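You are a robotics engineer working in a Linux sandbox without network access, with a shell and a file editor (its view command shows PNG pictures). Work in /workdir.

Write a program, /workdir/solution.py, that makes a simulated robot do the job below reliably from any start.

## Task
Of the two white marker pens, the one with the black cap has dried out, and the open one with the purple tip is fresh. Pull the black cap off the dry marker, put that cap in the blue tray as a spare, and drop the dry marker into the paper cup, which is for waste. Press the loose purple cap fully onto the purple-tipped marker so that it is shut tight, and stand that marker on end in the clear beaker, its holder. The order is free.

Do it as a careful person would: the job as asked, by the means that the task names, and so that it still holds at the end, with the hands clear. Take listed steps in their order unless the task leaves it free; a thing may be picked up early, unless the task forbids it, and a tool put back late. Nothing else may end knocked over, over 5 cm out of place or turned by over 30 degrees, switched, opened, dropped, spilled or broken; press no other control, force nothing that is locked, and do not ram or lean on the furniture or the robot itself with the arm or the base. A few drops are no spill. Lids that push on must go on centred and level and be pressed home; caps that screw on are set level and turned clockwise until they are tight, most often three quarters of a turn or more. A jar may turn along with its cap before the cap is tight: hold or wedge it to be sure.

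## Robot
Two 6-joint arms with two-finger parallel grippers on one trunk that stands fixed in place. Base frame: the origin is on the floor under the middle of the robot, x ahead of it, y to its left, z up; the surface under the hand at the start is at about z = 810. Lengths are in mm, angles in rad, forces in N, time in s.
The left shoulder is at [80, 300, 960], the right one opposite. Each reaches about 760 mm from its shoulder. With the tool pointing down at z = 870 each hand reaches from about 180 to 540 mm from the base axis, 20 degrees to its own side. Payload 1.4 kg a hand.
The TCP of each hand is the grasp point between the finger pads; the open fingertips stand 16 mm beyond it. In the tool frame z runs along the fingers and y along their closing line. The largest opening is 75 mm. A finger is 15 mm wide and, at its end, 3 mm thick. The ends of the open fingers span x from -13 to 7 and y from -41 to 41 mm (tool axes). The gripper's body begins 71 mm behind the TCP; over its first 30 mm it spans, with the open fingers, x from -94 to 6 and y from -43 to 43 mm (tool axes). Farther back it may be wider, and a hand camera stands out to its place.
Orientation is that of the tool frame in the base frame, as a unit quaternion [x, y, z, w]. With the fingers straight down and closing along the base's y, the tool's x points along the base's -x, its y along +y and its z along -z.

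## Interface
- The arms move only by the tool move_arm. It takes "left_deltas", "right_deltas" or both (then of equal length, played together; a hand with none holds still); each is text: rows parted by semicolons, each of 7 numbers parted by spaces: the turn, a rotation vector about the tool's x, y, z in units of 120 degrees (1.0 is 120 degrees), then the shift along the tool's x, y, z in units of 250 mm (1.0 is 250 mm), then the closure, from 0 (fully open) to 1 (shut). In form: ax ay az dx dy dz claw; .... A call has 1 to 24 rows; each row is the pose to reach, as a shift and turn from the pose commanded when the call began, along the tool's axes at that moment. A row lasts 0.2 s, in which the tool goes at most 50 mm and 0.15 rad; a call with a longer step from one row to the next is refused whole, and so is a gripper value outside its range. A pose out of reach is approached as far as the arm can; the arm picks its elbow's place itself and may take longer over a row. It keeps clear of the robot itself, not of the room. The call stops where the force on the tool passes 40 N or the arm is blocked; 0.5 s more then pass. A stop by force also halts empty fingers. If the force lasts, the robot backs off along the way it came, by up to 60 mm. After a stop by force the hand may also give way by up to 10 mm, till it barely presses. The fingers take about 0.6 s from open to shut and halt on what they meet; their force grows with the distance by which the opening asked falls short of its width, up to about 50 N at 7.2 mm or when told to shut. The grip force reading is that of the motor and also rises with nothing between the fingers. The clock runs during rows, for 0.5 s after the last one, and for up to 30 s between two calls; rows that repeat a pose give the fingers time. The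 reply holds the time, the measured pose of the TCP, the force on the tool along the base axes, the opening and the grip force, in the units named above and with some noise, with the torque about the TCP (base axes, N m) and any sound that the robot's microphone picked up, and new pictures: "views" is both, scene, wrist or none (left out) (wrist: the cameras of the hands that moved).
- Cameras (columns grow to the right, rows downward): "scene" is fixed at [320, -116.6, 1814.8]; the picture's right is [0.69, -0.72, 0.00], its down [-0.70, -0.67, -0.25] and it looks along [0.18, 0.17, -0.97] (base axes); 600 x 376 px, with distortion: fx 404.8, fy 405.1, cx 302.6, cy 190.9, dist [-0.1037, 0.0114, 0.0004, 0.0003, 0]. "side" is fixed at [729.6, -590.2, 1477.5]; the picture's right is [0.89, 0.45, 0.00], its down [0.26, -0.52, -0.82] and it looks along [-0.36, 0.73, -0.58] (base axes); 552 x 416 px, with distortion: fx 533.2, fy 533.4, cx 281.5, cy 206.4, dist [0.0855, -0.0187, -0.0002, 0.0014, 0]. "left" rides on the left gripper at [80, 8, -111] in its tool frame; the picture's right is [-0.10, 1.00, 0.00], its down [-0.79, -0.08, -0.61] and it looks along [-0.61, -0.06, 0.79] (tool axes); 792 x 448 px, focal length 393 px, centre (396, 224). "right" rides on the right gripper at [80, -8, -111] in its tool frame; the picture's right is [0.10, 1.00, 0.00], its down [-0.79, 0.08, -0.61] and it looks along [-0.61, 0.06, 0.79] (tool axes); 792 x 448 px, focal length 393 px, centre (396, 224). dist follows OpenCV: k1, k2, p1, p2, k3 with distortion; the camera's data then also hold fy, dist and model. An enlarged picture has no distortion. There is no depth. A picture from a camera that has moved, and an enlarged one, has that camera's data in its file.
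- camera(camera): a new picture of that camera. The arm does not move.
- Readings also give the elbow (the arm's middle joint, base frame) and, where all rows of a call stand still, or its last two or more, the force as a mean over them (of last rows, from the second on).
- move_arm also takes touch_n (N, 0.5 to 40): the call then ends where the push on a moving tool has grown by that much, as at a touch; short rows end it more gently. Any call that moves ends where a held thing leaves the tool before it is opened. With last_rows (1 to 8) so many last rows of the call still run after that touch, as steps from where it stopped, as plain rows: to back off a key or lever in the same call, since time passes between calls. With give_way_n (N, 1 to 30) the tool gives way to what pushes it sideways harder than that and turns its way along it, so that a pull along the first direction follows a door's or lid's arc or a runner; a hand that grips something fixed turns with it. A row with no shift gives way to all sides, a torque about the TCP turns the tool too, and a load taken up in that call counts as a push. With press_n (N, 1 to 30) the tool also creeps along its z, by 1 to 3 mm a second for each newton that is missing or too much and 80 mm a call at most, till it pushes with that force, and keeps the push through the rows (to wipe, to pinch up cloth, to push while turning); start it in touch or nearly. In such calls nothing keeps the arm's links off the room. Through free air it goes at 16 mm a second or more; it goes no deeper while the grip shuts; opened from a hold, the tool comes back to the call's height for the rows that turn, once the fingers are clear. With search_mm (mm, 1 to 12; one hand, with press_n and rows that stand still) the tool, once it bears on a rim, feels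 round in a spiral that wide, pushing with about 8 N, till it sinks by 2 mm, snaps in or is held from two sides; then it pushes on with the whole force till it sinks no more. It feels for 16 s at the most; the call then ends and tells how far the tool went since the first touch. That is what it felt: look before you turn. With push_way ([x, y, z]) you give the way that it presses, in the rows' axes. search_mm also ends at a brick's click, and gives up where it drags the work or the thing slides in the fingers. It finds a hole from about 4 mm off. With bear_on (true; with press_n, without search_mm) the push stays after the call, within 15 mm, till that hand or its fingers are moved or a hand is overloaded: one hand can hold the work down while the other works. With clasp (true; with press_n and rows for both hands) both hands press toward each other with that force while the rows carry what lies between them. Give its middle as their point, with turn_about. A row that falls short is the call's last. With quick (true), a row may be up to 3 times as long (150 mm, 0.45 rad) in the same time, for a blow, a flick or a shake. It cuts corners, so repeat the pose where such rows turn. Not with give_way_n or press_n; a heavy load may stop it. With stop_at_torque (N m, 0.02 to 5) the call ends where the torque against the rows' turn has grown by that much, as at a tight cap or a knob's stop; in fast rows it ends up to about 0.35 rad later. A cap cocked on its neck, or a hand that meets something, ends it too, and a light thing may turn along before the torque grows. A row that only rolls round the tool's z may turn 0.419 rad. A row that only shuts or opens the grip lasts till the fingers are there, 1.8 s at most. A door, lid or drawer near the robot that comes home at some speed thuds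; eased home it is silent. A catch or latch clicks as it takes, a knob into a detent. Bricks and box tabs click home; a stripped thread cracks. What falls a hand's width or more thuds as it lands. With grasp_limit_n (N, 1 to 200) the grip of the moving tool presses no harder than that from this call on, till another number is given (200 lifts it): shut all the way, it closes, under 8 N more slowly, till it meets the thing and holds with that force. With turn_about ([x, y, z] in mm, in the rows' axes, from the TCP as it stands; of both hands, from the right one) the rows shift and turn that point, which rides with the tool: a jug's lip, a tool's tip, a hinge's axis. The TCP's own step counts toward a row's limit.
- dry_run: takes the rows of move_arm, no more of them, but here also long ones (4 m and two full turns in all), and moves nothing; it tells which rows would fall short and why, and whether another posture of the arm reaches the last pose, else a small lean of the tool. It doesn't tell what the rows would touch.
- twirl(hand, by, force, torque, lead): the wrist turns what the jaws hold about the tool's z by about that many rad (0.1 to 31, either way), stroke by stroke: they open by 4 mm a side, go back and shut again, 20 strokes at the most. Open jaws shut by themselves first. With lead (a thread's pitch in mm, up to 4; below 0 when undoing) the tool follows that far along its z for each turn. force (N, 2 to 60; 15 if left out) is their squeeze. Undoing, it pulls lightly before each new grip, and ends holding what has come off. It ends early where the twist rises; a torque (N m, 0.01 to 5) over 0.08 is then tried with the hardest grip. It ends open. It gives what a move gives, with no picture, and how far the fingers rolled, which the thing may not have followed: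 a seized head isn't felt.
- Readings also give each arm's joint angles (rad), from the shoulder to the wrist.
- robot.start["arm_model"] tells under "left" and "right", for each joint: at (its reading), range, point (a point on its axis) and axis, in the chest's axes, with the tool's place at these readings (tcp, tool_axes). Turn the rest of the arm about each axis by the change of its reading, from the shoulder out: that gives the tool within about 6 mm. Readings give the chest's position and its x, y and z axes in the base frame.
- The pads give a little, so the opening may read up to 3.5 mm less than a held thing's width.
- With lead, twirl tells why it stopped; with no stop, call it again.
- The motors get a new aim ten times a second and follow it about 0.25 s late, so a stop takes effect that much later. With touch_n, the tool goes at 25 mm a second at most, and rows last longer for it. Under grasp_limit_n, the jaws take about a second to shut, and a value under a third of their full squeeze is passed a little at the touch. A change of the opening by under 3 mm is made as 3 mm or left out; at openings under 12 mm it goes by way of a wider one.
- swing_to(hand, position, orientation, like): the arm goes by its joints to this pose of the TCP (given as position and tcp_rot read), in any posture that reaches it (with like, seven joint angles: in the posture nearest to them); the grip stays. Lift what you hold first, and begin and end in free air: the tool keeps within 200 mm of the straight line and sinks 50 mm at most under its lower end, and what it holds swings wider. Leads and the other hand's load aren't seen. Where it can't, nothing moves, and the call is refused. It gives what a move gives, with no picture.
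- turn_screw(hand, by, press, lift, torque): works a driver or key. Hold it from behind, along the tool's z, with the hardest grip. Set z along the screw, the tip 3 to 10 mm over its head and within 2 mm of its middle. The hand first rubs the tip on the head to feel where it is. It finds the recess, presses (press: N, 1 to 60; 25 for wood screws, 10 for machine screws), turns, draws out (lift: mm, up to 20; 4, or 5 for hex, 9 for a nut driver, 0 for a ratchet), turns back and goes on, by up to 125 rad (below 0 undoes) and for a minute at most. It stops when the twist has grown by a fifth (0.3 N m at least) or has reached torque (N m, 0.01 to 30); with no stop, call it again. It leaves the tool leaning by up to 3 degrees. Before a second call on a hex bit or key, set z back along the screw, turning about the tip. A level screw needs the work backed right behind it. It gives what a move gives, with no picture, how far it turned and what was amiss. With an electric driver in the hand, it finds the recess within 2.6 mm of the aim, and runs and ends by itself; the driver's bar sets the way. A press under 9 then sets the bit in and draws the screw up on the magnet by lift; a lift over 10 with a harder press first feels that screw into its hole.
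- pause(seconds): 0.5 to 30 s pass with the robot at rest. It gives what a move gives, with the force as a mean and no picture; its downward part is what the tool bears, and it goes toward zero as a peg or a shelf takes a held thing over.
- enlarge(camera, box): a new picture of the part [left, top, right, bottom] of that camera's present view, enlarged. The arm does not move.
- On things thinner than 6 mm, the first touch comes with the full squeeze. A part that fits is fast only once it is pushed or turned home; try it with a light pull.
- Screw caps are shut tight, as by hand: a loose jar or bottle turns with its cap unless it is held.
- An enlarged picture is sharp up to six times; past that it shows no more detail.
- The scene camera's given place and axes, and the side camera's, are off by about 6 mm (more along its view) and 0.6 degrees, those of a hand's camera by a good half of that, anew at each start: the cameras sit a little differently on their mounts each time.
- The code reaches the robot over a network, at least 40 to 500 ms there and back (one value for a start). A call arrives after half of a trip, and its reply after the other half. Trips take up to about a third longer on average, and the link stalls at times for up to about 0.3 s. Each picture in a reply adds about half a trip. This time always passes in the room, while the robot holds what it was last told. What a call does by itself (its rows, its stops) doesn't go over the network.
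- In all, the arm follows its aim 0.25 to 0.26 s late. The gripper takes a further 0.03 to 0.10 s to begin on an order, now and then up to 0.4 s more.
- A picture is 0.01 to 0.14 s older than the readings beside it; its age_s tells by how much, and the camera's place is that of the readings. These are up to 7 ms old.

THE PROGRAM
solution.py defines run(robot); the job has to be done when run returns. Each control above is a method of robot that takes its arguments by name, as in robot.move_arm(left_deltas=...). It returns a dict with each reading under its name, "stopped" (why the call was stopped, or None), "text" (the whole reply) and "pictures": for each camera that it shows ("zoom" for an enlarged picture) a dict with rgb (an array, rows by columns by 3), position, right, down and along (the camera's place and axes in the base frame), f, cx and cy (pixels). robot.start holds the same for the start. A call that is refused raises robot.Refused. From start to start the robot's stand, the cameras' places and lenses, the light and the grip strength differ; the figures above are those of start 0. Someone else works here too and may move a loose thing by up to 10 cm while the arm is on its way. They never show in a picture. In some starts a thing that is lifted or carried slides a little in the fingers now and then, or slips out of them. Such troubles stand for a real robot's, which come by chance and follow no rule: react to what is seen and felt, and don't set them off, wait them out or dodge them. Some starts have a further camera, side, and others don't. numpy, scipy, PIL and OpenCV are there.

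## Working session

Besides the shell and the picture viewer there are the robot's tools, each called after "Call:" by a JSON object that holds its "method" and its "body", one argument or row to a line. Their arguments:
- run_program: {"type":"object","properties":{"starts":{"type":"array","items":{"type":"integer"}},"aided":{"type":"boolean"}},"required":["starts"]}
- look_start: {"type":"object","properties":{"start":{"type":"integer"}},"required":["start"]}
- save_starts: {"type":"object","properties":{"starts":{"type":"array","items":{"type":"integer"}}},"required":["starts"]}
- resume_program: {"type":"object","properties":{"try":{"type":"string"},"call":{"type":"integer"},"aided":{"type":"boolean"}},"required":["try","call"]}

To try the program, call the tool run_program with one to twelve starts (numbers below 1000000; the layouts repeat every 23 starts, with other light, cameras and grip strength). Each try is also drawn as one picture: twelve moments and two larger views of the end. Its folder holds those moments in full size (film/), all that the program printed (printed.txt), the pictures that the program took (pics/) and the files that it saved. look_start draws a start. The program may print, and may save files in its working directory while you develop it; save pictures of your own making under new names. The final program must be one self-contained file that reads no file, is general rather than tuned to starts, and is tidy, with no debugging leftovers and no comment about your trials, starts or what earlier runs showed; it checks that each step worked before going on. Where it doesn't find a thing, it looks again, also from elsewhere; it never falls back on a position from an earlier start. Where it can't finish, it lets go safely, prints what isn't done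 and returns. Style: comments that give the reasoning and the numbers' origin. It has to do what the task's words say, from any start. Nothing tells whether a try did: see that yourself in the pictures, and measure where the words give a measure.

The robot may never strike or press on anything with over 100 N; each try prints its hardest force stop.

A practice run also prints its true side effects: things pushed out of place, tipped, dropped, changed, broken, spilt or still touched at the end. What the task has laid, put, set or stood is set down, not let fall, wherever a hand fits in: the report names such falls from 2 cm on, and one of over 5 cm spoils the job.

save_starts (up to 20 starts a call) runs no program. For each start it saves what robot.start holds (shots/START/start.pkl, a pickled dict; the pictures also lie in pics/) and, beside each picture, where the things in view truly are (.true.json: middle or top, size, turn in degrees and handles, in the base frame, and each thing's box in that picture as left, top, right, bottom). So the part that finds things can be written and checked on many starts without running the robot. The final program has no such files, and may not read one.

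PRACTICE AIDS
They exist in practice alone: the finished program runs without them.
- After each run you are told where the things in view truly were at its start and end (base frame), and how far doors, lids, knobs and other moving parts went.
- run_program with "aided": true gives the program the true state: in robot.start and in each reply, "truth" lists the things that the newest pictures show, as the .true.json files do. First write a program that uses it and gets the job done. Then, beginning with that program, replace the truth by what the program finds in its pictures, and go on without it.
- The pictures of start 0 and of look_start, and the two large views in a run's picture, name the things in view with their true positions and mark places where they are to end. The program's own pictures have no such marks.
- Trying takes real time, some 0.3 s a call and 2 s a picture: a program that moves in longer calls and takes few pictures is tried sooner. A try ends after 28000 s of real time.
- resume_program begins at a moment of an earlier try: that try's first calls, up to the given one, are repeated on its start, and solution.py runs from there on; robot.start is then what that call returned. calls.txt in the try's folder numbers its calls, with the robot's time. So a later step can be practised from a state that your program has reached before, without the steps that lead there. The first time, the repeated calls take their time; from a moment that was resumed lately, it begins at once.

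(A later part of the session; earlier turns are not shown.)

View /tmp/ends56.png

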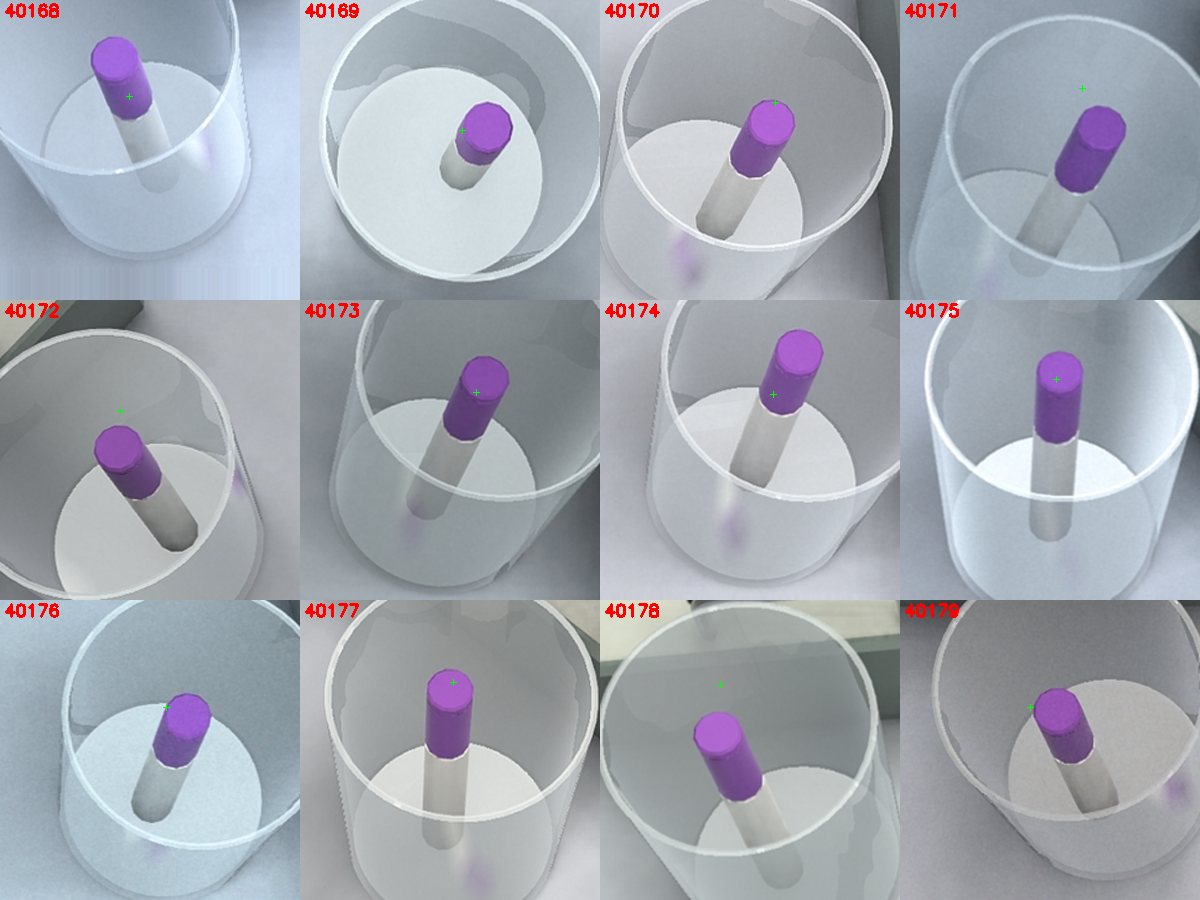

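View /workdir/runs/056_start40178/film.png

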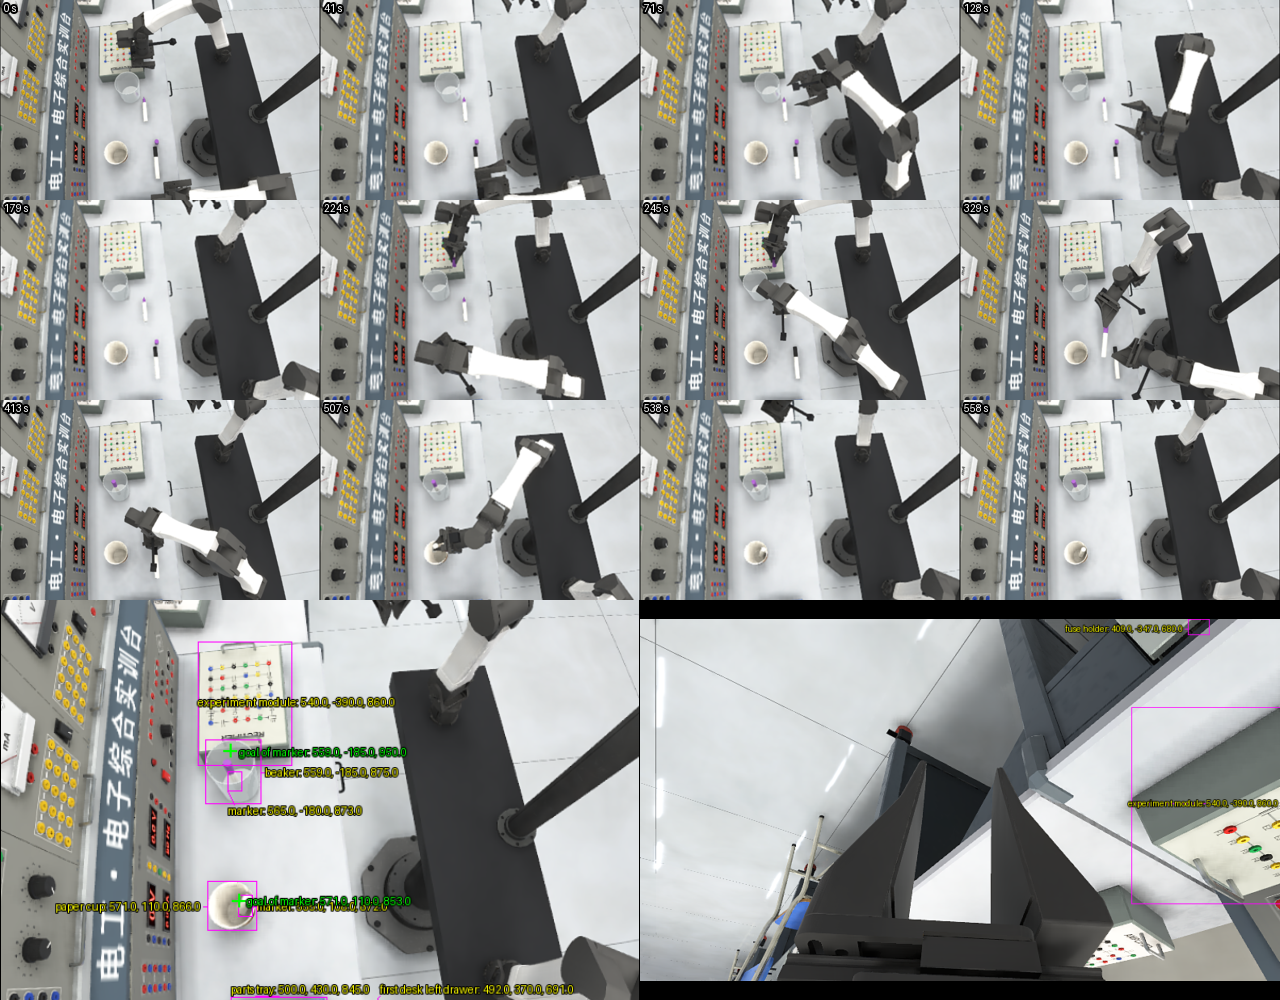

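```bash
cd /workdir; cmp solution.py runs/056_start40178/solution.py && cmp solution.py runs/055_start156/solution.py && echo unchanged; grep -H -E "Setback|NOT DONE" runs/055_*/printed.txt runs/056_*/printed.txt; sed -n 2440,2509p solution.py
```

```text
unchanged
runs/055_start157/printed.txt:Setback: the black marker slipped out of the fingers
runs/056_start40169/printed.txt:Setback: the black marker slipped out of the fingers
runs/056_start40177/printed.txt:Setback: the black marker slipped out of the fingers
            self.ready |= {'black marker', 'black cap'}
        held = [arm.held for arm in self.body.arms if arm.held]
        for item in held or [thing for thing in things.values() if isinstance(thing, Item)]:
            if item.name in self.ready and HOMES[item.name] in things:
                yield functools.partial(self.take_home, item.name)
        colours = {item.colour for item in held} or {'purple', 'black'}
        if fresh and 'purple' in colours and 'beaker' in things and 'purple marker' not in self.ready:
            if fresh.capped:
                yield self.secure_fresh_cap
            elif self.known('purple cap'):
                yield self.cap_fresh_marker
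        if dry and 'black' in colours and 'cup' in things and 'tray' in things and 'black marker' not in self.ready:
            yield self.uncap_dry_marker
        for item in held:
            yield functools.partial(self.put_aside, self.holder(item.name))

    def recover(self):
        """After a setback: forget what has slipped out, and get clear of whatever a hand may touch."""
        for arm in self.body.arms:
            if arm.held and arm.gap < 11:
                arm.held = None
            if arm.astray or apart(arm.pose, arm.command)[0] > 15:
                self.body.resync(arm)
            if self.world.clearance(self.body.solid(arm)) < 10 or self.streak > 1:
                self.rise(arm)

    def attempt(self, action, *arguments):
        try:
            action(*arguments)
        except Setback as setback:
            print('Setback:', setback)
            return False
        return True

    def advance(self):
        self.look()
        if self.done == set(HOMES):               # see that it all still holds, now that the hands are clear
            self.done.clear()
            self.look()
        choices = list(self.choices())
        if choices:                               # a step that has failed twice in a row gives way to the next
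            choices[self.streak // 2 % len(choices)]()
        elif self.done != set(HOMES):
            self.lost.clear()
            self.lookout.mirages.clear()
            self.streak += 2                      # whole searches are not worth as many repeats
            raise Setback('not found: ' + ', '.join(self.missing()))

    def work(self):
        for arm in self.body.arms:
            self.attempt(self.rise, arm)
            self.attempt(self.park, arm)
        self.attempt(self.calibrate)
        for _ in range(self.ROUNDS):
            if self.done == set(HOMES) or self.streak >= self.PATIENCE:
                break
            self.streak = 0 if self.attempt(self.advance) else self.streak + 1
            if self.streak:
                self.attempt(self.recover)
        for arm in self.body.arms:
            if arm.held and not self.attempt(self.put_aside, arm):
                self.attempt(self.body.lower, arm, 200)
                self.attempt(self.let_go, arm, [UP])
            self.attempt(self.park, arm)
        for name, home in HOMES.items():
            print(f'The {name} is in the {home}.' if name in self.done else f'NOT DONE: the {name} is not seen in the {home}.')


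def run(robot):
    Job(robot).work()
```

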